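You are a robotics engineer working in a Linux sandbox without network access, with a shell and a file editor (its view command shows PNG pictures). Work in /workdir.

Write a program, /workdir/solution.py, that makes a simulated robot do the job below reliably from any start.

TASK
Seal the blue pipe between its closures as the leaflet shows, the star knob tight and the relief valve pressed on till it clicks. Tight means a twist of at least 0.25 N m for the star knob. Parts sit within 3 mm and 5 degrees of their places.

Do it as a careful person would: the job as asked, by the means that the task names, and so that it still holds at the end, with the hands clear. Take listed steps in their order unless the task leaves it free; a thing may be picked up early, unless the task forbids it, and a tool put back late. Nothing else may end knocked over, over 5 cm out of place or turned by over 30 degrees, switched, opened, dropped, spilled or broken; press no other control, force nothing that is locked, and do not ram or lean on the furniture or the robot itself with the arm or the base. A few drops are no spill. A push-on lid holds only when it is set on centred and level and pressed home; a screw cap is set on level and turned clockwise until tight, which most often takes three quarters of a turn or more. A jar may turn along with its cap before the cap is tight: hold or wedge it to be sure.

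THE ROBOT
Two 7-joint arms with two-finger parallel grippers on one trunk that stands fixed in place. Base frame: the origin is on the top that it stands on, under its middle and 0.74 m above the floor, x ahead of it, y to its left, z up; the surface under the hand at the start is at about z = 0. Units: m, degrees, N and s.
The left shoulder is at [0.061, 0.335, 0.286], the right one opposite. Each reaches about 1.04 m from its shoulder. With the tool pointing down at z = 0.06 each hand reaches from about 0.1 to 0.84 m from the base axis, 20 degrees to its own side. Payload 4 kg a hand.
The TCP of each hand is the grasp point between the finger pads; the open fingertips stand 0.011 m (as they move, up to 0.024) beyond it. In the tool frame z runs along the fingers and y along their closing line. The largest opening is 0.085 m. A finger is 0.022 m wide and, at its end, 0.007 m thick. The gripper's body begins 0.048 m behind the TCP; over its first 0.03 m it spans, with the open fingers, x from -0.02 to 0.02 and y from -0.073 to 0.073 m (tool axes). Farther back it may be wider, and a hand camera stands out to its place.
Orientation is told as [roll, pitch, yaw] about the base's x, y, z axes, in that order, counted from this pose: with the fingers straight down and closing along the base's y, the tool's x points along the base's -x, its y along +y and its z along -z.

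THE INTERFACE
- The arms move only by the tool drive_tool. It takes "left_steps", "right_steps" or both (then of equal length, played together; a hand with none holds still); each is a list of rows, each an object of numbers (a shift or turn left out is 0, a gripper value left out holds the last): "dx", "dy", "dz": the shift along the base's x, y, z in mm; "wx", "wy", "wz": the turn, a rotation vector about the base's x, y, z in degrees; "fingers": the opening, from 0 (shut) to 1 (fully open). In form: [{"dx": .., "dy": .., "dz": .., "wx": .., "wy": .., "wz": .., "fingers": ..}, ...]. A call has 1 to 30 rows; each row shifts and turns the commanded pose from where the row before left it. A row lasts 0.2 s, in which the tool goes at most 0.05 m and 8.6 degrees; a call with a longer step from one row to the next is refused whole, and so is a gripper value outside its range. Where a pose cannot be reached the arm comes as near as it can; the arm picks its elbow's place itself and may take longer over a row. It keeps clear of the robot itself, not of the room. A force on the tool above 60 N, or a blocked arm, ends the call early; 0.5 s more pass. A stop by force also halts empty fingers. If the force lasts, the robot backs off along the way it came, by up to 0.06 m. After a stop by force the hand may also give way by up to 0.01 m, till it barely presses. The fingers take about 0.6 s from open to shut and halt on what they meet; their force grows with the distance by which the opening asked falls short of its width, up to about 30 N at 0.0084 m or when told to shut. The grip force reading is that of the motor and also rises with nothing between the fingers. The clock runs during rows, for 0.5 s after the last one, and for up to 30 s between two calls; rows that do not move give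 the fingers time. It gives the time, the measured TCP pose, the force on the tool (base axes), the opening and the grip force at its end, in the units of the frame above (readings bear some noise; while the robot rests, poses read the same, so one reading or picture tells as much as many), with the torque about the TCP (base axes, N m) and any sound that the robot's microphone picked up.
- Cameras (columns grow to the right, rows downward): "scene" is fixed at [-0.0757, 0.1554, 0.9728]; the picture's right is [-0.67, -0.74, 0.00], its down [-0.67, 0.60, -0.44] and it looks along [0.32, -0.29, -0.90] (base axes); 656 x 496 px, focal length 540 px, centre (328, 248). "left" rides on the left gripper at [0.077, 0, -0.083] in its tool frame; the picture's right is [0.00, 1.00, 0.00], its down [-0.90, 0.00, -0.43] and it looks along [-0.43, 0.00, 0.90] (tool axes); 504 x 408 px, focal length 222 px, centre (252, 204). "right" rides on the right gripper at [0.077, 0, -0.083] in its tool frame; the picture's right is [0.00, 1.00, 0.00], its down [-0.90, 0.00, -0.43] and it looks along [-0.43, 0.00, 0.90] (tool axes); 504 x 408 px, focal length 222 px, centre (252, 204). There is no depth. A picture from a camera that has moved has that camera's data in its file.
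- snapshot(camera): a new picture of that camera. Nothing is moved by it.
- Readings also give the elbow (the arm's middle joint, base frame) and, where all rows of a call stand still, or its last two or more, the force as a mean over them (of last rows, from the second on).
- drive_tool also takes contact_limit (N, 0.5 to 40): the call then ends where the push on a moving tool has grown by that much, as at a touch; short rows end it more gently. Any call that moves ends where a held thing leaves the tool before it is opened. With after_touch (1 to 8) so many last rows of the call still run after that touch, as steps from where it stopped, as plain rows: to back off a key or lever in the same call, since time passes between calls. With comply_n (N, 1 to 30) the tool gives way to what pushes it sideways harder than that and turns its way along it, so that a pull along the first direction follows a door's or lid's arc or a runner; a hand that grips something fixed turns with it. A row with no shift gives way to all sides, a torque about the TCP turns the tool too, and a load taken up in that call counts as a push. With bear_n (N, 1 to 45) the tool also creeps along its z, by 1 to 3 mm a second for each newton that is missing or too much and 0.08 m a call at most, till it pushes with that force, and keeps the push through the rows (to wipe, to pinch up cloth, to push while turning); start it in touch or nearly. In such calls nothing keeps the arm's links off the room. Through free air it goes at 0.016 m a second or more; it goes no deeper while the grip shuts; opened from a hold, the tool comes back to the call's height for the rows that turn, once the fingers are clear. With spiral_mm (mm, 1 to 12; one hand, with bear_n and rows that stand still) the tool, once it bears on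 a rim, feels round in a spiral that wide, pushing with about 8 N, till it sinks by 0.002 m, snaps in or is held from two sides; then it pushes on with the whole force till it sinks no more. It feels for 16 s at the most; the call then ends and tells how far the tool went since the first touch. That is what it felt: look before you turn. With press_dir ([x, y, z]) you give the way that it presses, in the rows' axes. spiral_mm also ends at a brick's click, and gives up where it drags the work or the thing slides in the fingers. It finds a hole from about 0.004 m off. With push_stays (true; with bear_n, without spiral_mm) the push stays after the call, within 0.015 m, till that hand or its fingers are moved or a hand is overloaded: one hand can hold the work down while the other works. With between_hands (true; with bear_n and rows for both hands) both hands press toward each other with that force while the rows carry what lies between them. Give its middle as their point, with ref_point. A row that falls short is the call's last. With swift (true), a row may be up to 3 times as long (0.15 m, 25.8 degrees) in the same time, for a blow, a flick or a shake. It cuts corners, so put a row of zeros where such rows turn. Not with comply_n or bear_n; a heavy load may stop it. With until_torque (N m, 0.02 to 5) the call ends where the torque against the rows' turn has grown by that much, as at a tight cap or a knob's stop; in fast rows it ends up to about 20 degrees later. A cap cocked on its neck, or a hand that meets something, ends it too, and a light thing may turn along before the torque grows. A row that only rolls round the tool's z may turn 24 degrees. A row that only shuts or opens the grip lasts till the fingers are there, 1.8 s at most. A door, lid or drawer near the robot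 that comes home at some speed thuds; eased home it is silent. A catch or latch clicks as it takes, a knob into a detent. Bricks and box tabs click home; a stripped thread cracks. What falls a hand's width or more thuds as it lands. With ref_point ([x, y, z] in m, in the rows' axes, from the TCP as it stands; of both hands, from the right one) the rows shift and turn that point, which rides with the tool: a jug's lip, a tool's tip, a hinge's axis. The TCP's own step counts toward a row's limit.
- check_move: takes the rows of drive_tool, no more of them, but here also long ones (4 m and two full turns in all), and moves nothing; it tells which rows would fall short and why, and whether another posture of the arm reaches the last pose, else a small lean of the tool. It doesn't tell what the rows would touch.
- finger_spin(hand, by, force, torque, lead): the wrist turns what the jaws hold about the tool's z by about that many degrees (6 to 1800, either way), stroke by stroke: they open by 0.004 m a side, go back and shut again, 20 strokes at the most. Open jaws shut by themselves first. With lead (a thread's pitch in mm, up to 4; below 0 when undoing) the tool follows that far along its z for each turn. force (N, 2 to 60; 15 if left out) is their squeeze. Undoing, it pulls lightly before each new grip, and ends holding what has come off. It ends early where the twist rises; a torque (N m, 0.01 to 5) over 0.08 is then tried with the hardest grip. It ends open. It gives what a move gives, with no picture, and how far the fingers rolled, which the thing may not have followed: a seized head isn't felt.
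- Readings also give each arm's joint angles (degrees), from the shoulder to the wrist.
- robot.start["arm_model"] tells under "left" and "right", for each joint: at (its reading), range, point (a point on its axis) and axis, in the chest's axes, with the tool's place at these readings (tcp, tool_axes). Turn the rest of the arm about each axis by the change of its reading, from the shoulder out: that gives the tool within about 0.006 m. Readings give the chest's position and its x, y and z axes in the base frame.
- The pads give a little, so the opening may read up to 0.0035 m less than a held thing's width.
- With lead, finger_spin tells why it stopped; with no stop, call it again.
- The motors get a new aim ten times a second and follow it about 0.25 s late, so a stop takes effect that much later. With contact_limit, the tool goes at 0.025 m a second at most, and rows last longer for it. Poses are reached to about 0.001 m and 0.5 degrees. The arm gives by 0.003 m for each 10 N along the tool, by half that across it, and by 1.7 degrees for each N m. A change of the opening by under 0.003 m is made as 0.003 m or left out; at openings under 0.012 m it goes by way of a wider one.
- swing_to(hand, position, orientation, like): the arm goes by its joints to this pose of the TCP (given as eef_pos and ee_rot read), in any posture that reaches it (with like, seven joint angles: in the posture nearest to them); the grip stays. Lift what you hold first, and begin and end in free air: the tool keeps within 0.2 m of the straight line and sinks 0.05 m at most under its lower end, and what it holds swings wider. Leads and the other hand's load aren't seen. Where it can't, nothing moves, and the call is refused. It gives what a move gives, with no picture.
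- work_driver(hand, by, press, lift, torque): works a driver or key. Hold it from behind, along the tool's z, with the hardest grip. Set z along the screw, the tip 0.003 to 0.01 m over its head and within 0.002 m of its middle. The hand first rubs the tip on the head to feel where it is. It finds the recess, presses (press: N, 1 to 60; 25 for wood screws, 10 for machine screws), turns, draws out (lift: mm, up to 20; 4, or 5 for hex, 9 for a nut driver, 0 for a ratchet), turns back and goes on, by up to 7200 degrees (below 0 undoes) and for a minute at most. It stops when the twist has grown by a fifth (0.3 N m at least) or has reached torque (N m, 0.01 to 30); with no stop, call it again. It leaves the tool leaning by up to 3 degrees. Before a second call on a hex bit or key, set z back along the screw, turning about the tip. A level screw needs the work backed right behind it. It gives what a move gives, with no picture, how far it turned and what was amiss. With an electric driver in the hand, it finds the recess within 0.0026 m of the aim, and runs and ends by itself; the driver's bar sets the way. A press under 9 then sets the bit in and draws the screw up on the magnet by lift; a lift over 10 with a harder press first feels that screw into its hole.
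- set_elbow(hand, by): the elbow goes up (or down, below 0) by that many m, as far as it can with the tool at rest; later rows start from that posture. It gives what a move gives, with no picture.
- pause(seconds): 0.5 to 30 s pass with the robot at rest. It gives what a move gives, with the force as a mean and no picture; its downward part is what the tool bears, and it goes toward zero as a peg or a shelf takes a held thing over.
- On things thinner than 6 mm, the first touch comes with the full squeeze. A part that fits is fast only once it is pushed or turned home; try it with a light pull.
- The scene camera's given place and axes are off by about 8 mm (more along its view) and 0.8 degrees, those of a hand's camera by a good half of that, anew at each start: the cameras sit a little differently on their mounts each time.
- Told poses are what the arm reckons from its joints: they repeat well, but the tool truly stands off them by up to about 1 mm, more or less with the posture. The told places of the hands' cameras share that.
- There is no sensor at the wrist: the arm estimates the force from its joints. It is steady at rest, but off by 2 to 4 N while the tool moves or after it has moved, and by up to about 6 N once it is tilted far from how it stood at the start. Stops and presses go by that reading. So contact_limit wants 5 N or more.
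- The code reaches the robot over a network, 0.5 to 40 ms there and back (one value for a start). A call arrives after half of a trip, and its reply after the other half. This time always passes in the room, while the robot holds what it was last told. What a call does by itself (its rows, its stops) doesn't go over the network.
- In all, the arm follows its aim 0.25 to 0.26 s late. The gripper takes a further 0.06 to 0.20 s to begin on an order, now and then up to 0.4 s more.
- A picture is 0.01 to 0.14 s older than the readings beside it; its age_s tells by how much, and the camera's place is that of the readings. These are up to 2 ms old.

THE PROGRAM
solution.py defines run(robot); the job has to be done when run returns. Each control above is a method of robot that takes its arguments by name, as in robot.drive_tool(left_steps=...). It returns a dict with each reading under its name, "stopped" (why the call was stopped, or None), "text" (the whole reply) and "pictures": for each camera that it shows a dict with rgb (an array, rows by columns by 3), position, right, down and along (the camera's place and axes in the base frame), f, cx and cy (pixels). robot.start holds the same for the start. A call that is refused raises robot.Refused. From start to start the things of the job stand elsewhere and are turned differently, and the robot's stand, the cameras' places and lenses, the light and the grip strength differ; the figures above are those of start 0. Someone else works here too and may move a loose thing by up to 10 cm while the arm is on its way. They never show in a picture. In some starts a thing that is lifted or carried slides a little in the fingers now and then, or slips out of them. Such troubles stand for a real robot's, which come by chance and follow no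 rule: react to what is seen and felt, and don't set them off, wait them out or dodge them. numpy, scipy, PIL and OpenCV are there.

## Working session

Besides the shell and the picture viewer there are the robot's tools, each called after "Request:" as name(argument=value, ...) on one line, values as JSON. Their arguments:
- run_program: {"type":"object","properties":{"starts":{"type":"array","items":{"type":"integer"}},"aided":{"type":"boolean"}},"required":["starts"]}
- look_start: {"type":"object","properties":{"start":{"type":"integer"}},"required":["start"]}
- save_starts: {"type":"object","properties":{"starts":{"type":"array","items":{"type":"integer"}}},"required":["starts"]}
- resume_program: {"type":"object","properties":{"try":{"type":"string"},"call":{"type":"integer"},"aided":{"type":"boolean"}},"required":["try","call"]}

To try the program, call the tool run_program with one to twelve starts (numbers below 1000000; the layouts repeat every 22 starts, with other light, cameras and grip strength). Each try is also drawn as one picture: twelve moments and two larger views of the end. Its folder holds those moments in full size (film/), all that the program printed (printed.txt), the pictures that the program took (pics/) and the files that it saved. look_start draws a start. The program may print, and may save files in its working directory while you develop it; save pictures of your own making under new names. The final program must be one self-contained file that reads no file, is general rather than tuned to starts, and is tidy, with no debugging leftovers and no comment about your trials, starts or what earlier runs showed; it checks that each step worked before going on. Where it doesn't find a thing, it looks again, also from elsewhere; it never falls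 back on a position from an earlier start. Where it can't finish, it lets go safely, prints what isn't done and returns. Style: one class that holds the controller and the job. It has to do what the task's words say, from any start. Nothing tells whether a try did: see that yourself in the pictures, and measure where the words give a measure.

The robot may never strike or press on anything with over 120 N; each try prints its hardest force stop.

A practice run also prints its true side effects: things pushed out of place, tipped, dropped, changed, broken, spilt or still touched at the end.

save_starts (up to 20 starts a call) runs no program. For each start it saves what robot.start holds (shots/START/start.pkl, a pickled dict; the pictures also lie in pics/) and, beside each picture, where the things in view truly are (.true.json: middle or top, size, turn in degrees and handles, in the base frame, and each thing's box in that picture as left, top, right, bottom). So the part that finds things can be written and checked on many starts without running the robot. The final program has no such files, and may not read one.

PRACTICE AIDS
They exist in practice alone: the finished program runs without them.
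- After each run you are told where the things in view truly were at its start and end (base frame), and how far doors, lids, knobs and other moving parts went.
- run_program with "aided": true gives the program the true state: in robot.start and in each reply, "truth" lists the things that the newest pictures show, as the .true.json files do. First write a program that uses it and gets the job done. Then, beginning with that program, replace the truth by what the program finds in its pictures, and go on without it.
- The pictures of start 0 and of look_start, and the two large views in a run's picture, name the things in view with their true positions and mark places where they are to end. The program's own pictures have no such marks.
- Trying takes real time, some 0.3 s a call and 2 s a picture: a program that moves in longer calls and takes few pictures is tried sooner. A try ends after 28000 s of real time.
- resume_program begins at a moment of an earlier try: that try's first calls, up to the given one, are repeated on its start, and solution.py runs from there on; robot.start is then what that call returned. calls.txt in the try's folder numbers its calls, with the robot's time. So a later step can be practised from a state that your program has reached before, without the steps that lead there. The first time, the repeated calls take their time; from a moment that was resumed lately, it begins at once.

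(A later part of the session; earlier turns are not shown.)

```bash
cd /workdir; cat src/a_head.py
```

```text
"""Assembles the pipe pressure test rig in the order of its leaflet.

Parts are found by colour and measured by fitting their outlines to single pictures. The arms travel above
everything on the bench and come down only along straight lines that were checked for clearance.
Lengths are in metres, except in the tables of shapes, which are in millimetres.
"""
from contextlib import suppress
from itertools import product

import cv2
import numpy as np
from scipy.spatial.transform import Rotation


class Bag:
    """A record of named values."""

    def __init__(self, **values):
        vars(self).update(values)


class Setback(Exception):
    """A step did not work out and has to be begun again."""


class NoWay(Setback):
    """An arm cannot travel to a posture. Nothing has been touched."""


# Geometry

UP = np.array([0.0, 0.0, 1.0])
FLAT = np.array([1.0, 1.0, 0.0])


def unit(vectors):
    return vectors / np.maximum(np.linalg.norm(vectors, axis=-1, keepdims=True), 1e-12)


def turned(yaw, pitch=0.0, roll=0.0):
    return Rotation.from_euler("xyz", np.stack(np.broadcast_arrays(roll, pitch, yaw), -1), degrees=True).as_matrix()


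def heading(vector):
    return np.degrees(np.arctan2(vector[1], vector[0]))


def angle_between(one, other):
    return np.degrees(np.arccos(np.clip(one @ other, -1, 1)))


def levelled(axis, rotation):
    """The rotation nearest to this one that points the axis straight up."""
    normal = np.cross(rotation @ axis, UP)
    return Rotation.from_rotvec(unit(normal) * angle_between(rotation @ axis, UP), degrees=True).as_matrix() @ rotation


def from_segment(points, start, end):
    span = np.subtract(end, start) + 1e-9
    share = np.clip(((points - start) * span).sum(-1) / (span * span).sum(-1), 0, 1)
    return np.linalg.norm(points - start - share[..., None] * span, axis=-1)


def lathe(*profile, x=0.0, y=0.0, sides=36):
    """Corners of a convex turned shape, from (radius, height) pairs."""
    angles = np.pi / 2 + np.arange(sides) * 2 * np.pi / sides
    return np.vstack([np.c_[x + r * np.cos(angles), y + r * np.sin(angles), np.full(sides, z)]
                      for r, z in profile]) / 1000


def block(xs, ys, zs):
    return np.stack(np.meshgrid(xs, ys, zs), -1).reshape(-1, 3) / 1000


def body(colour, *pieces, kind="solid"):
    """Convex pieces whose joint outline shows in pictures; other kinds are a "bore" and single "edges"."""
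    return Bag(colour=colour, pieces=pieces, kind=kind)


def drum(centre, axis, radius, length):
    """The signed distance from a cylinder, as a function of points."""
    def distance(points):
        along = (points - centre) @ axis
        across = np.sqrt(np.maximum(((points - centre) ** 2).sum(-1) - along ** 2, 0)) - radius
        along = np.abs(along) - length / 2
        return np.hypot(np.maximum(along, 0), np.maximum(across, 0)) + np.minimum(np.maximum(along, across), 0)
    return distance


def wedge(pose, faces):
    """The signed distance from a convex solid with faces (nx, ny, nz, offset), as a function of points."""
    faces = np.array(faces, float)
    return lambda points: ((points - pose.centre) @ (pose.turn @ faces[:, :3].T) - faces[:, 3]).max(-1)


# The robot

HANDS = ("left", "right")
OTHER = {"left": "right", "right": "left"}
WITHOUT_PADS, WITH_PADS = slice(38), slice(52)
FINGERS_DOWN = np.diag([-1.0, 1.0, -1.0])
FULL_OPENING = 0.085
PAD_HALF_WIDTH = 0.011
LEVERS = np.array([0.5, 0.55, 0.4, 0.45, 0.25, 0.3, 0.08])
TRUNK = [((0, 0, 0), (0, 0, 0.02), 0.06), ((-0.09, 0, 0.09), (0.055, 0, 0.09), 0.036),
         ((0, 0, 0.1), (-0.165, 0, 0.71), 0.03), ((-0.13, -0.07, 0.82), (-0.13, 0.07, 0.82), 0.09)]
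OPEN_FINGER = np.reshape([
    (-10.73, 42.6, -23.99, -10.67, 42.6, 4.99), (-5.44, 42.6, 10.9, 5.75, 42.6, 10.88),
    (10.42, 42.56, 8.31, 9.91, 48.82, 9.19), (7.06, 55.92, -4.81, 7.03, 56, -21.31),
    (10.72, 25.1, -53.58, 10.35, 33.68, -43.54), (10.38, 8.45, -48.41, 10.27, 14.87, -48.35),
    (10.39, 1.34, -50.16, 10.37, 6.84, -48.67), (10.56, 15.25, -49.05, 10.47, 15.28, -50.49),
    (8.15, 16.93, -50.02, 7.84, 20.6, -51.7), (7.4, 60.95, -31.31, 7.39, 66.32, -33.28),
    (8.52, 20.55, -52.23, 8.25, 22.91, -54.25)], (-1, 2, 3)) / 1000
OPEN_JAWS = body("dark", *OPEN_FINGER, *OPEN_FINGER[:, ::-1] * (1, -1, 1), kind="edges")


def pointing(yaw, tilt, roll=0.0):
    return turned(yaw, tilt, roll) @ FINGERS_DOWN


def fingertip(width):
    """How far the fingers reach beyond the TCP at this opening."""
    return 0.011 + 0.92 * (np.sqrt(0.0572 ** 2 - (width / 2 - 0.0047) ** 2) - 0.0429)


def toe(rotation, half_width):
    """The lowest point of the shut fingers, in the tool frame."""
    return np.array([half_width * np.clip(-rotation[2, 0] / 0.1, -1, 1), 0, fingertip(0)])


def hand_balls(width):
    """Balls (x, y, z, radius) that fill the hand in the tool frame: those of the pads, and all others."""
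    tip, half = fingertip(width), width / 2
    pad = [(x, half + 0.0035, tip - back, 0.0045) for x in (-0.007, 0.007) for back in (0.004, 0.016, 0.03)]
    pad += [(0, half + 0.007, tip - 0.024, 0.008)]
    side = [(0, half + 0.012, tip - 0.046, 0.016), (0, half + 0.016, tip - 0.064, 0.018), (0, 0.046, -0.075, 0.02),
            (0, 0.014, -0.068, 0.02), (0.05, 0.024, -0.172, 0.026), (-0.043, 0.008, -0.091, 0.016),
            (-0.043, 0.008, -0.107, 0.016)]
    middle = [(0.082, 0, -0.096, 0.02), (0.055, 0, -0.112, 0.012), (0.022, 0, -0.105, 0.017),
              (-0.022, 0, -0.105, 0.017), (0, 0, -0.122, 0.042), (0, 0, -0.16, 0.043), (0, 0, -0.2, 0.043),
              (0, 0, -0.24, 0.043), (0, 0, -0.275, 0.048), (0, 0, -0.31, 0.054)]
    mirror = (1, -1, 1, 1)
    return np.vstack([pad, np.multiply(pad, mirror)]), np.vstack([side, np.multiply(side, mirror), middle])


def hand_pieces(width):
    """Convex pieces of the hand, in the tool frame, that stand in its own camera's picture."""
    tip, half = 1000 * fingertip(width), 500 * width
    pad = block((-11, 11), (half, half + 13), (tip - 38, tip))
    link = np.vstack([block((-14, 14), (half, half + 26), tip - 40), block((-19, 19), (12, 66), -66)])
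    return [pad, link, pad * (1, -1, 1), link * (1, -1, 1), block((-20, 20), (-45, 45), (-70, -50))]


# The things of the job

def part(name, colour, radius, length, *pieces, bore=(), pitches=(0, 90), usual=1, spins=(0,), count=1, alike=False,
         underside=None):
    """A round part about its z axis. It rests at one of the pitches, mostly the first; alike ends may be swapped.

    Its underside may be marked by a coloured ring, which shows once that side faces the camera well enough.
    """
    bodies = [body(colour, *pieces)] + [body(colour, *bore, kind="bore")] * bool(bore)
    return Bag(name=name, colour=colour, radius=radius / 1000, length=length / 1000, bodies=bodies,
               corners=np.vstack(pieces), pitches=pitches, usual=usual, spins=spins, count=count, alike=alike,
               slender=length > 2 * radius, underside=underside)


SEAL = part("seal", "black", 20, 16, lathe((20, -8), (20, 0)), lathe((15.7, 0), (15.7, 6), (14, 8)),
            bore=(lathe((11.7, -8)), lathe((12, 8))), pitches=(0, 180, 90), usual=2, count=2)
CORE = part("filler core", "cream", 10.5, 114, lathe((10.5, -57), (10.5, 56), (9.5, 57)), alike=True)
PIPE = part("pipe", "blue", 20, 120, lathe((20, -60), (20, 60)), alike=True)
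CLOSURE = part("top closure", "red", 26, 20, lathe((26, -10), (26, 9), (25, 10)), pitches=(0, 90, 180),
               underside=Bag(colour="dark", circles=[lathe((radius, -9)) for radius in (19.5, 20.5, 21.5)],
                             beside=lathe((16, -6)), facing=0.3))
KNOB = part("star knob", "black", 19, 23, lathe((16.3, -1), (16.3, 9.4), (14.4, 11.5)), lathe((9, -11.5), (9, 0)),
            *(lathe((7.5, -1), (7.5, 9.4), (5.6, 11.5), x=-11.9, sides=16) @ turned(72 * lobe) for lobe in range(5)),
            pitches=(0, 53, 90, 180), spins=(0, 24, 48),
            underside=Bag(colour="brass", circles=[lathe((7, -11.5)), lathe((6, -8))], beside=lathe((14, 0)),
                          facing=-0.2))
VALVE = part("relief valve", "brass", 11, 40, lathe((9.9, -20), (11.2, -18.7), (11.2, -7.3), (9.9, -6)),
             lathe((8.7, -10), (8.7, 14)), lathe((9.5, 10), (10.8, 11.3), (10.8, 18.7), (9.5, 20)),
             pitches=(0, 90, 180), usual=2)
PEG = part("peg", "blue", 30, 8, lathe((30, -4), (30, 4)), pitches=(0,))
PIN = (0.005, 0.058)
PARTS = (SEAL, PEG, CORE, PIPE, CLOSURE, KNOB, VALVE)

ROD = Bag(x=-0.022, radius=0.004, top=0.187)
NIPPLE = Bag(x=0.058, radius=0.01, top=0.04)
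PLATE_TOP = 0.02
PLATE_FACES = [(1, 0, 0, 0.08), (-1, 0, 0, 0.08), (0, 1, 0, 0.045), (0, -1, 0, 0.045), (0, 0, 1, PLATE_TOP)]
PLATE_HOLES = [(x, y) for x in (-70, 70) for y in (-35, 35)]
PLATE_BODIES = [body("black", *(lathe((4, 20), x=x, y=y, sides=16) for x, y in PLATE_HOLES)),
                body(None, block((-79.5, 79.5), (-44.5, 44.5), 19))]
NIPPLE_BODY = body("brass", lathe((10, 20), (10, 26), x=58, sides=6), lathe((5, 26), (5, 38), (3.5, 40), x=58))
PLATE_MARKS = [("brass", lathe((0, 28), x=58, sides=1)[0], lathe((22, 28), x=58, sides=8))] + [
    ("black", lathe((0, 20), x=x, y=y, sides=1)[0], lathe((7.5, 20), x=x, y=y, sides=8)) for x, y in PLATE_HOLES]

LEAFLET_LEAN = turned(0, 0, 60)
LEAFLET_FACES = [(1, 0, 0, 0.21), (-1, 0, 0, 0.21), (0, 1, 0, 0.193), (*LEAFLET_LEAN[:, 2], 0), (0, 0, 1, 0.265)]
LEAFLET_SHEET = block(np.linspace(-210, 210, 8), np.linspace(0, 305, 6), 0) @ LEAFLET_LEAN.T
LEAFLET_MARKS = [(colour, LEAFLET_LEAN @ (x, y, 0) / 1000, lathe((ring, 0), x=x, y=y, sides=8) @ LEAFLET_LEAN.T)
                 for colour, x, y, ring in [
                     ("red", -51, 138, 26), ("red", 50, 105, 26), ("red", -11, 172, 16), ("red", -109, 70, 18),
                     ("blue", -109, 42, 22), ("blue", 148, 232, 22), ("blue", 120, 140, 28), ("blue", -154, 104, 24),
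                     ("brass", 147, 42, 18), ("brass", 155, 140, 18), ("black", -154, 140, 22),
                     ("black", 50, 141, 20), ("black", -51, 226, 24), ("black", -113, 172, 16),
                     ("black", 92, 172, 16), ("black", -11, 262, 16), ("black", -155, 199, 24),
                     ("black", 85, 42, 28)]]
SHELVED_FACES = [(0, -1, 0, 0.15), (0, 0, 1, 0.18)]
CLUTTER, CRUISE, STANDOFF = 0.205, 0.235, 0.08
TIGHTENING_TORQUE = 0.45
AROUND = np.vstack([np.zeros(3), turned([0, 180, 60, 240, 120, 300])[:, :, 0]])
SLANTS = (0, -15, 15, -30, 30, -38, 38, -45, 45, -55, 55, -65, 65)
LYING_SLANTS = (90, -90, 75, -75, 105, -105)
NUDGING_TILTS = (0, -20, 20, -40, 40)
SLIPS = [Bag(drop=0, swivel=0, spread=(0.0002, 0.0007, 0.0002, 0.01, 0.004), reaches=(4, 3), doubt=0)] + [
    Bag(drop=drop, swivel=0, spread=(0.0005, 0.0007, 0.002, 0.01, 0.02), reaches=(8, 4, 3), doubt=0.07)
    for drop in (0.002, 0.007, 0.013)] + [
    Bag(drop=0, swivel=swivel, spread=(0.004, 0.0007, 0.002, 0.01, 0.2), reaches=(16, 8, 4, 3), doubt=0.15)
    for swivel in (0, -30, 30)]


def task(name, kind, post, foot, width, low, deep=0, proud=0, play=0, flipped=False, force=10, slants=SLANTS):
    """A step of the leaflet.

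    The part's foot ends at this height, and stands proud of it until it is turned or pressed home. It has this play
    on its post. It is held where it has this width, the fingers this low above its foot and this deep past its axis.
    """
    return Bag(name=name, kind=kind, post=post, foot=foot / 1000, rest=(foot + proud) / 1000, width=width / 1000,
               low=low / 1000, deep=deep / 1000, play=play / 1000, turn=turned(0, 180 * flipped), force=force,
               slants=slants, squeeze=(width - 7) / 1000 if kind is SEAL else 0)


STEPS = [task("lower seal", SEAL, ROD, foot=20, width=31.4, low=8.5, play=7),
         task("filler core", CORE, ROD, foot=20, width=21, low=98, deep=8),
         task("pipe", PIPE, ROD, foot=28, width=40, low=100, deep=8, play=5),
         task("upper seal", SEAL, ROD, foot=140, width=40, low=9.5, play=7, flipped=True),
         task("top closure", CLOSURE, ROD, foot=152, width=52, low=5),
         task("star knob", KNOB, ROD, foot=172, width=36, low=10, proud=7, force=6, slants=(0,)),
         task("relief valve", VALVE, NIPPLE, foot=28, width=21.4, low=26, proud=5.5)]


def inverted(step):
    """The step as it would be for its part upside down."""
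    if step.kind is SEAL:
        return next(other for other in STEPS if other.kind is SEAL and other is not step)
    return Bag(**{**vars(step), "turn": turned(0, 180), "low": 0.003 if step.kind is KNOB else step.low})


def lies(turn):
    return abs(turn[2, 2]) < 0.9


def hold_for(step, hand, slant, lying=False):
    """The part's pose in the tool frame at which the tool has this slant once the part is upright.

    A slender part that is lying is taken so that the fingers clear the bench.
    """
    kind, tip, upright = step.kind, fingertip(step.width), pointing(0, slant)
    if lying and kind.slender:
        sine, cosine = np.abs(upright[2, [2, 0]])
        anchor = np.array([0, 0, tip - min((kind.radius - 0.002 - PAD_HALF_WIDTH * sine) / cosine, 0.008)])
        height = kind.length - 0.014
    else:
        anchor = np.array([0 if step.deep else -0.008 * np.clip(slant / 20, -1, 1), 0, tip - step.deep])
        lowest = min(upright[2] @ (x, 0, tip) for x in (-PAD_HALF_WIDTH, PAD_HALF_WIDTH))
        height = step.low + upright[2] @ anchor - lowest
    return Bag(hand=hand, centre=anchor + (kind.length / 2 - height) * upright[2], turn=upright.T @ step.turn)


def stances(thing, top, slant):
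    """The tool's rotations for taking a thing whose top points this way with such a slant.

    An upright star knob is taken with one lobe on one pad and two on the other.
    """
    if not lies(thing.turn):
        return pointing(heading(thing.turn[:, 0]) + np.arange(90, 450, 36 if thing.kind is KNOB else 15), slant)
    tilts = slant + np.array([1, -1]) * angle_between(top, UP)
    return pointing(heading(top) + np.array([0, 180]), tilts)[np.abs(tilts) < 58]


def righted(hold, goal, rotation):
    """The tool's rotation nearest to this one at which the held part stands or lies as at the goal."""
    axis = hold.turn[:, 2]
    return levelled(unit(axis * axis[2] - UP) if lies(goal.turn) else axis * goal.turn[2, 2], rotation)


def on_spot(kind, spot, turn):
    """The pose of a part that rests so on the bench."""
    return Bag(kind=kind, centre=spot - (kind.corners @ turn[2]).min() * UP, turn=turn)


# Pictures

TINTS = {"red": (1.0, 0.26), "blue": (-0.3, -0.32), "cream": (0.09, 0.23), "brass": (0.23, 0.7)}
BLOB_LEVELS = {"blue": (0.25, 0.55), "cream": (0.5,), "red": (0.4,), "brass": (0.55,), "black": (0.85, 1.3, 1.8)}
BALL = unit(block((-1, 0, 1), (-1, 0, 1), (-1, 0, 1))) * 1.05


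def balanced(rgb):
    """The picture scaled so that the bench top is about (1, 1, 1)."""
    rgb = rgb.astype(np.float32) + 4
    some = rgb[::4, ::4].reshape(-1, 3)
    some = some[some.mean(1) >= np.median(some.mean(1))]
    tints, cast = np.log(some / some.mean(1, keepdims=True)), np.zeros(3)
    for spread in (0.2, 0.1, 0.05, 0.05):
        weights = np.exp(-((tints - cast) ** 2).sum(1) / spread ** 2) + 1e-12
        cast = weights @ tints / weights.sum()
    white = np.exp(cast) * np.average(some.mean(1), weights=weights)
    return cv2.GaussianBlur(rgb / white.astype(np.float32), (0, 0), 0.6)


def likeness(rgb, colour):
    logs = np.log(rgb)
    tint = logs[..., :2] - logs[..., 1:]
    if colour in ("dark", "black"):
        return -logs.mean(-1) / 0.6 - 2 * np.linalg.norm(tint, axis=-1) * (colour == "black")
    typical = np.array(TINTS[colour], np.float32)
    typical /= typical @ typical
    share, aside = tint @ typical, np.abs(tint[..., 0] * typical[1] - tint[..., 1] * typical[0])
    return np.clip(np.minimum(share - aside, 3 - share), 0, 1)


def project(view, points):
    local = (points - view.origin) @ view.axes.T
    return (local[..., :2] / np.maximum(local[..., 2:], 1e-3) * view.focal + view.middle).clip(-9000, 9000)


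def at_height(view, pixel, height):
    ray = np.append((pixel - view.middle) / view.focal, 1) @ view.axes
    return view.origin + ray * (height - view.origin[2]) / min(ray[2], -0.02)


def sample(image, pixels, mode=cv2.INTER_LINEAR):
    flat = pixels.reshape(len(pixels), -1, 2).astype(np.float32)
    values = cv2.remap(image, flat, None, mode, borderMode=cv2.BORDER_REPLICATE)
    return values.reshape(pixels.shape[:-1] + image.shape[2:])


def cover(view, pieces, farthest=np.inf):
    """Notes that these convex pieces hide whatever lies beyond them."""
    for corners in pieces:
        distance = min(np.linalg.norm(corners - view.origin, axis=1).max(), farthest)
        corners = corners[(corners - view.origin) @ view.axes[2] > 0.008]
        if len(corners) > 2:
            polygon = cv2.convexHull(np.rint(project(view, corners)).astype(np.int32))
            (left, top), (right, bottom) = polygon.min((0, 1)).clip(0), (polygon.max((0, 1)) + 1).clip(0)
            window = view.cover[top:bottom, left:right]
            if window.size:
                shade = cv2.fillConvexPoly(window.copy(), polygon - np.int32([left, top]), float(distance))
                np.minimum(window, shade, out=window)


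def visible(view, points):
    pixels = project(view, points)
    inside = np.all((pixels > 2) & (pixels < np.array(view.cover.shape[::-1]) - 3), -1)
    return inside & (np.linalg.norm(points - view.origin, axis=-1) <= sample(view.cover, pixels, cv2.INTER_NEAREST))


def blobs(view, colour, free):
    """Convex outlines of the patches of one colour."""
    for level in BLOB_LEVELS[colour]:
        mask = ((view.like[colour] > level) & free).astype(np.uint8)
        for line in cv2.findContours(mask, cv2.RETR_LIST, cv2.CHAIN_APPROX_SIMPLE)[0]:
            if cv2.contourArea(line, True) < -8:
                yield cv2.convexHull(np.vstack([line + shift for shift in 0.45 * BALL[:, :2]]).astype(np.float32))


def centroid(polygon):
    moments = cv2.moments(polygon)
    return np.array([moments["m10"], moments["m01"]]) / max(moments["m00"], 1e-9)


def outline(view, shape, centre, turn):
    """Points on the outline of a body in space, and the outward direction at each in the picture."""
    rings = []
    for piece in shape.pieces:
        corners = centre + piece @ turn.T
        if shape.kind != "edges":
            order = cv2.convexHull(project(view, corners).astype(np.float32), returnPoints=False)[:, 0]
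            corners = corners[np.append(order, order[0])]
        pixels = project(view, corners)
        sides = np.diff(pixels, axis=0)
        normals = unit(sides[:, ::-1] * (1, -1))
        ends = np.append(0, np.cumsum(np.linalg.norm(sides, axis=1)))
        count = 12 if shape.kind == "edges" else int(np.clip(ends[-1] / 2.5, 8, 120))
        stops = (np.arange(count) + 0.5) / count * ends[-1]
        rings.append(Bag(points=np.stack([np.interp(stops, ends, values) for values in corners.T], 1),
                         outward=normals[np.searchsorted(ends, stops).clip(1, len(normals)) - 1],
                         normals=normals, offsets=(pixels[:-1] * normals).sum(1)))
    points, outward = np.vstack([ring.points for ring in rings]), np.vstack([ring.outward for ring in rings])
    owner = np.repeat(np.arange(len(rings)), [len(ring.points) for ring in rings])
    keep, pixels = np.ones(len(points), bool), project(view, points)
    for number, ring in enumerate(rings if shape.kind != "edges" else ()):
        inside = (pixels @ ring.normals.T - ring.offsets).max(1) < 0
        keep &= (owner == number) | (inside == (shape.kind == "bore"))
    return points[keep], outward[keep] * (-1 if shape.kind == "bore" else 1)


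def edges(view, colour, pixels, normals, reach):
    """How far along each normal the colour ends, and how clearly it does."""
    steps = np.arange(-reach - 2, reach + 2.1, 0.5)
    rays = pixels[:, None] + normals[:, None] * steps[:, None]
    sideways = 0.7 * normals[:, None, ::-1] * (1, -1)
    rgb = (sample(view.rgb, rays + sideways) + sample(view.rgb, rays - sideways)) / 2
    slope = np.linalg.norm(rgb[:, 2:] - rgb[:, :-2], axis=2)
    if colour is None:
        drop = np.clip(slope[:, 3:-3] / rgb[:, 4:-4].mean(2) / 0.12, 0, 1)
    else:
        like = likeness(rgb, colour)
        if colour == "blue":  # Its sheen leaves little colour at the pipe's dark rim.
            like = np.clip(likeness(rgb, "dark"), like, np.minimum(5 * like, 1))
        if colour == "black":  # The star knob has a hub of brass.
            like = np.maximum(like, likeness(rgb, "brass"))
        drop = np.clip(like[:, :-8] - like[:, 8:], 0, 1)
    rows = np.arange(len(pixels))[:, None]
    best = (slope[:, 3:-3] * drop * np.exp(-(steps[4:-4] / reach) ** 2 / 2)).argmax(1)[:, None]
    near = best + np.arange(7)
    peak = np.maximum(slope[rows, near] - 0.6 * slope[rows, near].max(1, keepdims=True), 0) + 1e-9
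    return (peak * steps[near + 1]).sum(1) / peak.sum(1), np.clip(2 * drop[rows, best][:, 0] - 0.4, 0, 1)


def fit(view, bodies, centre, turn, spread, frame=np.eye(3), reaches=(5, 3, 2)):
    """Moves the bodies until their outline lies on the picture's edges.

    The spread tells how far they may be expected to shift along (m) and turn about (rad) the frame's axes.
    A seventh unknown takes up the blur that makes dark things look thinner.
    """
    prior = np.eye(7) / 0.4
    prior[:6, :6] = np.kron(np.eye(2), frame.T) / np.maximum(spread, 1e-6)[:, None]
    prior, moved = prior.T @ prior, np.zeros(7)
    for reach in reaches:
        rows, total = [], 0
        for shape in bodies:
            points, normals = outline(view, shape, centre, turn)
            total += len(points)
            shown = visible(view, points) if len(points) else np.zeros(0, bool)
            if shown.any():
                points, normals = points[shown], normals[shown]
                pixels, depth = project(view, points), (points - view.origin) @ view.axes[2:].T
                rate = np.c_[normals * view.focal, -((pixels - view.middle) * normals).sum(1)] @ view.axes / depth
                gaps, trust = edges(view, shape.colour, pixels, normals, reach)
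                rows.append(np.c_[rate, np.cross(points - centre, rate), np.ones(len(rate)), gaps - moved[6], trust])
        if not rows:
            return Bag(centre=centre, turn=turn, quality=0.0, shown=0.0)
        rows, step = np.vstack(rows), np.zeros(7)
        rates, gaps, trust = rows[:, :7], rows[:, 7], rows[:, 8]
        for scale in reach * np.array([1, 0.5, 0.3, 0.3]):
            weighted = rates.T * trust / (1 + ((gaps - rates @ step) / scale) ** 2)
            step = np.linalg.solve(weighted @ rates + prior, weighted @ gaps - prior @ moved)
        moved += step
        centre, turn = centre + step[:3], Rotation.from_rotvec(step[3:6]).as_matrix() @ turn
    agreement = trust * np.exp(-((gaps - rates @ step) / 0.9) ** 2)
    return Bag(centre=centre, turn=turn, quality=agreement.sum() / (len(gaps) + 2), shown=len(gaps) / total)


def spotted(view, marks, centres, yaws):
    """For each pose on the bench, how many of the marks stand out from the ring around them."""
    turns, score = turned(yaws), np.zeros(len(yaws))
    for colour, middle, ring in marks:
        points = centres[:, None] + np.vstack([middle, ring]) @ turns.transpose(0, 2, 1)
        like = sample(view.like[colour], project(view, points))
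        contrast = like[:, 0] - np.sort(like[:, 1:], 1)[:, -3]
        score += np.where(visible(view, points[:, 0]), np.clip(2 * contrast, 0, 1.2) - 0.2, 0)
    return score


def match(view, marks, random):
    """The best pose on the bench for a pattern of marks, taking each coloured patch for one of them."""
    best, yaws = Bag(score=0.0), np.arange(0.0, 360.0, 2.0)
    for colour in {mark[0] for mark in marks} & {"red", "brass"}:
        for blob in blobs(view, colour, view.cover > 0):
            for middle in (mark[1] for mark in marks if mark[0] == colour):
                spot = at_height(view, centroid(blob), middle[2])
                if np.linalg.norm(spot) < 1.2:
                    centres = spot - turned(yaws) @ middle
                    scores = spotted(view, marks, centres, yaws)
                    if scores.max() > best.score:
                        best = Bag(score=scores.max(), centre=centres[scores.argmax()], yaw=yaws[scores.argmax()])
    if best.score > 0:
        size = np.mean([np.linalg.norm(ring - middle, axis=1).mean() for _, middle, ring in marks])
        centres = best.centre + 0.25 * size * random.normal(size=(600, 3)) * FLAT
        yaws = best.yaw + 100 * size * random.normal(size=600)
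        scores = spotted(view, marks, centres, yaws)
        top = np.argsort(-scores)[:12]
        best = Bag(score=scores.max(), centre=centres[top].mean(0), turn=turned(yaws[top].mean()))
    return best


def on_plate(plate, point):
    """Whether the point lies over the base plate."""
    return bool(plate) and wedge(plate, PLATE_FACES[:4])(point) < 0


def resting(view, kind, blob, turn, floor=None):
    """The part put down so that it covers the patch, and how well it does. One that fell may be on the base plate."""
    if floor is None:
        raised = kind in view.fallen and resting(view, kind, blob, turn, PLATE_TOP)
        return raised if raised and on_plate(view.known_plate, raised.centre) else resting(view, kind, blob, turn, 0)
    corners = kind.corners @ turn.T
    pixel = aim = centroid(blob)
    for _ in range(2):
        centre = at_height(view, pixel, floor - corners[:, 2].min())
        polygon = cv2.convexHull(project(view, centre + corners).astype(np.float32))
        pixel = pixel + aim - centroid(polygon)
    shared = cv2.intersectConvexConvex(blob, polygon)[0]
    overlap = shared / (cv2.contourArea(blob) + cv2.contourArea(polygon) - shared)
    return Bag(kind=kind, centre=centre, turn=turn, overlap=overlap)


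def rests(view, kind, blob):
    """The ways in which a part may rest to make this patch."""
    if kind is CORE:
        guess = resting(view, kind, blob, np.eye(3), PEG.length)
        around = project(view, guess.centre * FLAT + lathe((21, 8), sides=12))
        if np.median(sample(view.like[PEG.colour], around)) > 0.2:
            return [guess]
    guesses = []
    for pitch in kind.pitches if resting(view, kind, blob, np.eye(3)).overlap > 0.15 else ():
        yaws = range(0, 360, 30) if pitch % 90 else [0]
        if pitch == 90:
            yaw = max(range(0, 180, 15), key=lambda a: resting(view, kind, blob, turned(a, 90)).overlap)
            yaws = [yaw] if kind.alike else [yaw, yaw + 180]
        guesses += [resting(view, kind, blob, turned(yaw, pitch) @ turned(spin))
                    for yaw, spin in product(yaws, kind.spins)]
    return guesses


def uncertainty(view, point):
    """How far off a point on the bench may be that is placed by this picture."""
    sight = point - view.origin
    return view.doubt * (sight @ sight) / max(-sight[2] - 0.03, 0.005)


def ring_shows(view, thing):
    """How clearly (from -1 to 1) the ring on the part's underside shows, or 0 if it is not expected to."""
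    ring = thing.kind.underside
    if not ring or unit(thing.centre - view.origin) @ thing.turn[:, 2] < ring.facing:
        return 0
    points = thing.centre + np.array([ring.beside, *ring.circles]) @ thing.turn.T
    like = likeness(sample(view.rgb, project(view, points)), ring.colour)
    return np.clip(np.median(like[1:].max(0) - like[0]) / 0.15 - 1.3, -1, 1)


def measure(view, thing):
    """Fits a resting part to the picture. An unusual rest is believed less readily, unless the part has fallen."""
    kind, pitch = thing.kind, round(angle_between(thing.turn[:, 2], UP))
    roll, spin = 0.5 * (kind is KNOB and pitch == 90), 0.3 * (kind is KNOB or lies(thing.turn))
    found = fit(view, kind.bodies, thing.centre, thing.turn, [0.01, 0.01, 0, roll, 0, spin],
                turned(heading(thing.turn[:, 2])))
    found.kind, found.error = kind, uncertainty(view, found.centre) / max(found.shown, 0.1) ** 2
    unusual = pitch not in kind.pitches[:kind.usual] and kind not in view.fallen
    found.credit = found.quality * (found.shown ** 0.5 + 0.4 * ring_shows(view, found)) - 0.12 * unusual
    return found


def same_rest(one, other):
    agreement = one.turn[:, 2] @ other.turn[:, 2]
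    return one.kind is other.kind and (abs(agreement) if one.kind.alike else agreement) > 0.8


def same_spot(one, other):
    reach = min(one.error + other.error + one.kind.radius, 0.06) if one.kind.colour == other.kind.colour else 0.015
    return np.linalg.norm(one.centre - other.centre) < reach


def recognise(view, blob, kinds, known):
    """The part that explains a patch best. The lead that it has over its rivals is handed on between pictures."""
    guesses = [guess for kind in kinds for guess in rests(view, kind, blob)]
    least = max([0.62] + [guess.overlap - 0.15 for guess in guesses])
    found = [measure(view, guess) for guess in guesses if guess.overlap >= least]
    found += [measure(view, old) for old in known if old.kind in kinds and any(same_spot(old, new) for new in found)]
    for thing in found:
        thing.lead = thing.credit + max((old.lead for old in known if same_spot(old, thing) and same_rest(old, thing)),
                                        default=0)
    best = max(found, key=lambda thing: thing.lead, default=None)
    if best:
        best.lead = min([0.15] + [best.lead - rival.lead for rival in found if not same_rest(rival, best)])
    return best
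```

```bash
cd /workdir; cat src/b_robot.py src/c_see.py
```

```text
class PipeTestJob:
    """Controls both arms and does the job."""

    def __init__(self, robot):
        self.robot, self.state = robot, robot.start
        self.random = np.random.default_rng(0)
        self.arms = {hand: self.read_arm(hand) for hand in HANDS}
        self.mounts = {hand: Bag(pictures=[]) for hand in HANDS}
        self.plate = self.leaflet = self.wall = self.held = self.hold = None
        self.loose, self.seated, self.fallen, self.viewpoints = [], [], [], []
        self.failures, self.clicked = 0, False
        centres, radii = (np.concatenate(both) for both in zip(*map(self.body_of, HANDS)))
        ways = turned(np.arange(0, 360, 30))[:, :, 0]
        extents = (centres @ ways.T + radii[:, None]).max(0).clip(0.3) + 0.04
        self.first_room = wedge(Bag(centre=0, turn=np.eye(3)), np.c_[ways, extents])
        self.search_around = (self.position("left") + self.position("right")) / 4

    # Readings and kinematics

    def position(self, hand):
        return np.array(self.state[hand + "_eef_pos"])

    def rotation(self, hand):
        roll, pitch, yaw = self.state[hand + "_ee_rot"]
        return pointing(yaw, pitch, roll)

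    def joints(self, hand):
        return np.radians(self.state[hand + "_joint angles"])

    def width(self, hand):
        return self.state[hand + "_grip_width"]

    def grip_force(self, hand):
        return self.state[hand + "_grip_force"]

    def upward_force(self, hand):
        return self.state[hand + "_contact_force"][2]

    def read_arm(self, hand):
        model, chest = self.state["arm_model"][hand], np.array(self.state["chest position"])
        arm = Bag(at=np.radians(model["at"]), points=model["point"] + chest, axes=unit(np.array(model["axis"])),
                  tcp=model["tcp"] + chest, tool=Rotation.from_matrix(np.transpose(model["tool_axes"])).as_matrix())
        arm.low, arm.high = np.radians(model["range"]).T
        arm.cross = np.cross(np.eye(3), arm.axes[:, None])
        tcp, tool, points, axes = (x[0] for x in self.forward(arm, np.zeros((1, 7))))
        arm.shoulder = np.append(points[0, :2], points[1, 2])
        arm.lengths = np.diff([*points[1::2, 2], tcp[2]])
        arm.signs, arm.upright = np.sign(axes.sum(1)), tool
        return arm

    @staticmethod
    def forward(arm, joints):
        """TCP, tool axes, joint points and joint axes for each row of joint angles."""
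        turn, shift = np.tile(np.eye(3), (len(joints), 1, 1)), np.zeros((len(joints), 3))
        points, axes = [], []
        for i, angle in enumerate((joints - arm.at).T[:, :, None, None]):
            points.append(turn @ arm.points[i] + shift)
            axes.append(turn @ arm.axes[i])
            cross = arm.cross[i]
            turn = turn @ (np.eye(3) + np.sin(angle) * cross + (1 - np.cos(angle)) * (cross @ cross))
            shift = points[-1] - turn @ arm.points[i]
        return turn @ arm.tcp + shift, turn @ arm.tool, np.stack(points, 1), np.stack(axes, 1)

    def converge(self, arm, joints, position, rotation, rounds):
        """The nearest joint angles that reach the poses, and the room left to the limits (below 0: not reached)."""
        for step in range(rounds + 1):
            tcp, tool, points, axes = self.forward(arm, joints)
            error = np.hstack([position - tcp, np.cross(tool, rotation, axis=-2).sum(-1) / 2])
            if step < rounds:
                rates = np.concatenate([np.cross(axes, tcp[:, None] - points), axes], 2)
                normal = rates.transpose(0, 2, 1) @ rates + 2e-5 * np.eye(6)
                joints = joints + np.clip((rates @ np.linalg.solve(normal, error[..., None]))[..., 0], -0.3, 0.3)
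        room = np.minimum(joints - arm.low, arm.high - joints).min(1)
        return joints, np.where(np.linalg.norm(error, axis=1) < 1e-3, room, -1.0)

    def postures(self, arm, position, rotation, swivels=(0, -25, 25)):
        """Elbow-up solutions for the poses, and the index of the pose that each belongs to."""
        def euler(matrix, flip):
            sign = np.where(flip, -1.0, 1.0)
            return [np.arctan2(sign * matrix[:, 1, 2], sign * matrix[:, 0, 2]),
                    sign * np.arccos(np.clip(matrix[:, 2, 2], -1, 1)),
                    np.arctan2(sign * matrix[:, 2, 1], -sign * matrix[:, 2, 0])]

        upper, fore, hand = arm.lengths
        index, swivel, flip = (x.ravel() for x in np.meshgrid(np.arange(len(position)), np.radians(swivels), [0, 1]))
        reach = position[index] - hand * rotation[index, :, 2] - arm.shoulder
        span, along = np.linalg.norm(reach, axis=1, keepdims=True), unit(reach)
        cosine = np.clip((upper ** 2 + span ** 2 - fore ** 2) / (2 * upper * span), -1, 1)
        above = unit(UP - along * along[:, 2:])
        outward = np.cos(swivel)[:, None] * above + np.sin(swivel)[:, None] * np.cross(along, above)
        first = cosine * along + np.sqrt(1 - cosine ** 2) * outward
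        second, hinge = unit(reach - upper * first), np.cross(outward, along)
        shoulder, elbow = (np.stack([np.cross(hinge, link), hinge, link], 2) for link in (first, second))
        wrist = elbow.transpose(0, 2, 1) @ rotation[index] @ arm.upright.T
        bend = np.arccos(np.clip((first * second).sum(1), -1, 1))
        joints = arm.signs * np.stack([*euler(shoulder, shoulder[:, 2, 0] > 0), bend, *euler(wrist, flip)], 1)
        near = (bend > 0.3) & (np.abs(joints[:, 4]) < 2.4) & np.all((joints > arm.low) & (joints < arm.high), 1)
        index = index[near]
        joints, room = self.converge(arm, joints[near], position[index], rotation[index], 3)
        return joints[room > 0.06], index[room > 0.06]

    def track(self, arm, joints, shift):
        """The joint angles along a straight shift of the tool, and the least room to the limits on the way."""
        position, rotation = self.forward(arm, joints)[:2]
        count = int(np.linalg.norm(shift, axis=-1).max(initial=0) / 0.025) + 1
        path, room = [joints], np.ones(len(joints))
        for step in range(1, count + 1):
            joints, left = self.converge(arm, joints, position + shift * step / count, rotation, 2)
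            smooth = (np.abs(joints - path[-1]).max(1) < 0.35) & (joints[:, 3] > 0.3)
            room = np.minimum(room, np.where(smooth, left, -1))
            path.append(joints)
        return np.stack(path, 1), room

    def balls(self, hand, joints, width):
        """Balls that fill the upper arm (7), the forearm (7), the hand (24), its pads (14) and what it holds."""
        tcp, tool, points, _ = self.forward(self.arms[hand], joints)
        local = np.vstack(hand_balls(width)[::-1])
        if self.held and self.held.hand == hand:
            kind = self.held.kind
            along = np.linspace(-1, 1, 5)[:, None] * max(kind.length / 2 - kind.radius / 2, 0)
            local = np.vstack([local, np.c_[self.held.centre + along * self.held.turn[:, 2], [kind.radius] * 5]])
        share = np.linspace(0, 1, 8)[:-1, None]
        shoulder, elbow, wrist = (points[:, i, None] for i in (1, 3, 5))
        centres = np.concatenate([elbow + share * (shoulder - elbow), wrist + (1 - share) * (elbow - wrist),
                                  tcp[:, None] + local[:, :3] @ tool.transpose(0, 2, 1)], 1)
        return centres, np.concatenate([np.full(7, 0.055), [0.06], np.full(6, 0.046), local[:, 3]])

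    # Seeing

    def calibrate(self, hand, view):
        """Finds the hand camera's pose in the tool frame from where the open jaws show in its pictures."""
        tool, mount = self.rotation(hand), self.mounts[hand]
        told = Bag(**{**vars(view), "origin": (view.origin - self.position(hand)) @ tool, "axes": view.axes @ tool})
        if not mount.pictures:
            mount.origin, mount.axes = told.origin, told.axes
        if self.width(hand) < FULL_OPENING - 0.001 or len(mount.pictures) > 7:
            return
        mount.pictures.append(view.rgb)
        told.rgb = np.mean(mount.pictures, 0)
        points, normals = (x[::2] for x in outline(told, OPEN_JAWS, np.zeros(3), np.eye(3)))
        shifts = block(*[np.arange(-14, 14.1, 1.4)] * 3)
        pixels = project(told, shifts[:, None] + points)
        dark = cv2.GaussianBlur(likeness(told.rgb, "dark"), (0, 0), 1.2)
        drops = (sample(dark, pixels - 1.5 * normals) - sample(dark, pixels + 1.5 * normals)).clip(0, 1).sum(1)
        starts = [shifts[number] for number in np.argsort(-drops)[:5]]
        jaws = max((fit(told, [OPEN_JAWS], start, np.eye(3), [0.01] * 6, reaches=(5, 3, 2, 2))
                    for start in starts), key=lambda found: found.quality * found.shown)
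        mount.origin, mount.axes = (told.origin - jaws.centre) @ jaws.turn, told.axes @ jaws.turn
        mount.q = jaws.quality

    def develop(self, camera, picture):
        """A picture with its corrected camera, its colours and the places where the robot stands in the way."""
        view = Bag(origin=np.array(picture["position"]), focal=picture["f"], rgb=balanced(picture["rgb"]), doubt=0.02,
                   axes=np.array([picture["right"], picture["down"], picture["along"]]),
                   middle=np.array([picture["cx"], picture["cy"]]) - 0.5)
        view.like = {colour: likeness(view.rgb, colour) for colour in BLOB_LEVELS}
        view.cover = np.full(view.rgb.shape[:2], np.inf, np.float32)
        if camera in HANDS:
            self.calibrate(camera, view)
            tcp, tool, mount = self.position(camera), self.rotation(camera), self.mounts[camera]
            view.origin, view.axes, view.doubt = tcp + tool @ mount.origin, mount.axes @ tool.T, 0.004
            cover(view, [tcp + piece @ tool.T for piece in hand_pieces(self.width(camera))], 0)
        balls = [(np.add(start, share * np.subtract(end, start)), radius)
                 for start, end, radius in TRUNK for share in np.linspace(0, 1, 16)]
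        for hand, arm in self.arms.items():
            centres, radii = self.balls(hand, self.joints(hand)[None], self.width(hand))
            balls += list(zip(centres[0], radii))[:14 if hand == camera else None]
            balls += [(arm.shoulder * (1, 1, share), 0.05) for share in np.linspace(0, 1, 8)]
        cover(view, [np.maximum(centre + radius * BALL, (-9, -9, 0)) for centre, radius in balls])
        return view

    def look(self, camera, picture=None):
        """Takes a picture and brings what is known of the bench up to date."""
        view = self.develop(camera, picture or self.robot.snapshot(camera=camera)["pictures"][camera])
        self.notice_leaflet(view)
        if self.leaflet:
            cover(view, [self.leaflet.centre + LEAFLET_SHEET @ self.leaflet.turn.T])
            self.notice_wall(view)
        if self.held and self.held.hand == camera:
            self.notice_held(view)
        self.notice_plate(view)
        view.known_plate, view.fallen = self.plate, self.fallen
        self.notice_parts(view)
        return view

    def notice_leaflet(self, view):
        if self.leaflet and self.leaflet.error < 0.006:
            return
        found = match(view, LEAFLET_MARKS, self.random)
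        if found.score > 4:
            found.error = uncertainty(view, found.centre) + 0.03 / found.score
            if not self.leaflet or found.error < self.leaflet.error:
                self.leaflet = found

    def notice_wall(self, view):
        """Gathers evidence for the line behind the leaflet where the bench top meets the wall's dark rail."""
        if not self.wall:
            yaws, depths = (x.ravel() for x in np.meshgrid(np.arange(-25, 25.1, 1), np.arange(0.18, 0.42, 0.006)))
            turns = self.leaflet.turn @ turned(yaws)
            self.wall = Bag(turns=turns, feet=self.leaflet.centre + depths[:, None] * turns[:, :, 1], views=0,
                            scores=-10 * depths - np.abs(yaws) / 10)
        wall = self.wall
        if wall.views < 10:
            line = wall.feet[:, None] + np.linspace(-0.9, 0.9, 91)[:, None] * wall.turns[:, None, :, 0]
            for gap in (0.008, 0.022):
                bench, rail = (line + side * gap * wall.turns[:, None, :, 1] for side in (-1, 1))
                rises = np.diff([sample(view.like["black"], project(view, x)) for x in (bench, rail)], axis=0)[0]
                wall.scores += ((rises - 0.5).clip(0, 1) * visible(view, bench) * visible(view, rail)).sum(1)
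            wall.centre, wall.turn = wall.feet[wall.scores.argmax()], wall.turns[wall.scores.argmax()]
            wall.views += 1

    def rig_pieces(self):
        """Convex pieces of the rod and of the parts that are already in their places."""
        pieces = [self.plate.centre + lathe((5, 20), (5, 187), x=1000 * ROD.x, sides=8) @ self.plate.turn.T]
        for step in self.seated:
            place = self.place(step)
            pieces.append(place.centre + 1.04 * step.kind.corners @ place.turn.T)
        return pieces

    def notice_plate(self, view):
        stacked = max([PLATE_TOP] + [step.foot + step.kind.length for step in self.seated if step.post is ROD])
        rod = body(None, lathe((4, min(1000 * stacked + 6, 183)), (4, 184), (3, 187), x=1000 * ROD.x))
        bodies, guesses = PLATE_BODIES + [NIPPLE_BODY, rod], []
        if self.plate:
            cover(view, self.rig_pieces())
            if np.linalg.norm(view.origin - self.on_post(ROD, ROD.top)) < 0.08:  # Too near to be found in the picture.
                bodies.remove(rod)
            guesses.append(fit(view, bodies, self.plate.centre, self.plate.turn, [0.005, 0.005, 0, 0, 0, 0.05]))
        marked = None if guesses and guesses[0].quality > 0.45 else match(view, PLATE_MARKS, self.random)
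        if marked and marked.score > 1.4:
            found = fit(view, bodies, marked.centre, marked.turn, [0.01, 0.01, 0, 0, 0, 0.1])
            well_known = self.plate and self.plate.error < 0.005
            if not well_known or found.quality > 0.5 and np.linalg.norm(found.centre - self.plate.centre) < 0.15:
                guesses.append(found)
        view.plate = max(guesses, key=lambda guess: guess.quality * guess.shown ** 0.5, default=None)
        view.guesses = guesses
        if view.plate and view.plate.quality * view.plate.shown ** 0.5 > 0.36:
            view.plate.error = uncertainty(view, view.plate.centre) / view.plate.shown
            if view.plate.quality < 0.55 and not (self.plate and view.plate is guesses[0]):
                view.plate.error += 0.005
            if self.supersedes(view.plate, self.plate):
                self.plate = view.plate
        else:
            view.plate = None

    @staticmethod
    def supersedes(new, old):
        """Whether a new sighting is about as exact as the old one, or shows that the thing was moved."""
        if not old or new.error < max(1.3 * old.error, 0.002):
            return True
        return np.linalg.norm(new.centre - old.centre) > 2 * new.error

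    def on_bench(self, point, fallen=False):
        """Whether a loose part can be there. Only one that fell can be on the base plate."""
        if min(np.linalg.norm((point - arm.shoulder) * FLAT) for arm in self.arms.values()) > 0.85:
            return False
        if self.wall and not -0.95 < (point - self.wall.centre) @ self.wall.turn[:, 1] < -0.02:
            return False
        if on_plate(self.plate, point):
            return fallen and np.linalg.norm(point - self.on_post(NIPPLE, point[2])) > 0.015
        return True

    def missing(self, kind):
        """How many parts of this kind must still be somewhere on the bench."""
        return kind.count - sum(step.kind is kind for step in self.seated) - bool(self.held and self.held.kind is kind)

    def notice_parts(self, view):
        """Recognises the coloured patches, and follows or forgets the parts that no patch accounts for."""
        found, free = [], ~np.isfinite(view.cover)
        for colour in BLOB_LEVELS:
            kinds = [kind for kind in PARTS if kind.colour == colour and self.missing(kind)]
            for blob in blobs(view, colour, free) if kinds else ():
                middle = centroid(blob).tolist()
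                if not any(cv2.pointPolygonTest(thing.blob, middle, False) > 0 for thing in found
                           if thing.kind.colour == colour or thing.kind is PIPE):
                    thing = recognise(view, blob, kinds, self.loose)
                    if thing and thing.credit > 0.5 and self.on_bench(thing.centre, thing.kind in self.fallen):
                        thing.blob = blob
                        found.append(thing)
        view.found = list(found)
        cover(view, [thing.centre + thing.kind.corners @ thing.turn.T for thing in found if thing.kind.alike])
        kept = []
        for old in self.loose:
            new = next((thing for thing in found if same_spot(old, thing)), None)
            if not new:
                new = measure(view, old)
                new.lead = old.lead
                if new.credit < (0.28 if old.kind in self.fallen and new.shown > 0.9 else 0.4):
                    if new.quality > 0.3 or new.shown < 0.7 or new.error > max(2 * old.error, 0.008):
                        kept.append(old)
                    continue
                found.append(new)
            if not self.supersedes(new, old):
                found = [old if thing is new else thing for thing in found]
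        for thing in found:
            thing.view = view
        self.loose = []
        for thing in sorted(found + kept, key=lambda thing: 10 * thing.error - thing.credit):
            if self.missing(thing.kind) and not any(same_spot(thing, other) for other in self.loose):
                self.loose.append(thing)

    def believed(self, kind):
        """The most credible sightings of a kind of part, no more than there can be."""
        return [thing for thing in self.loose if thing.kind is kind][:self.missing(kind)]
```

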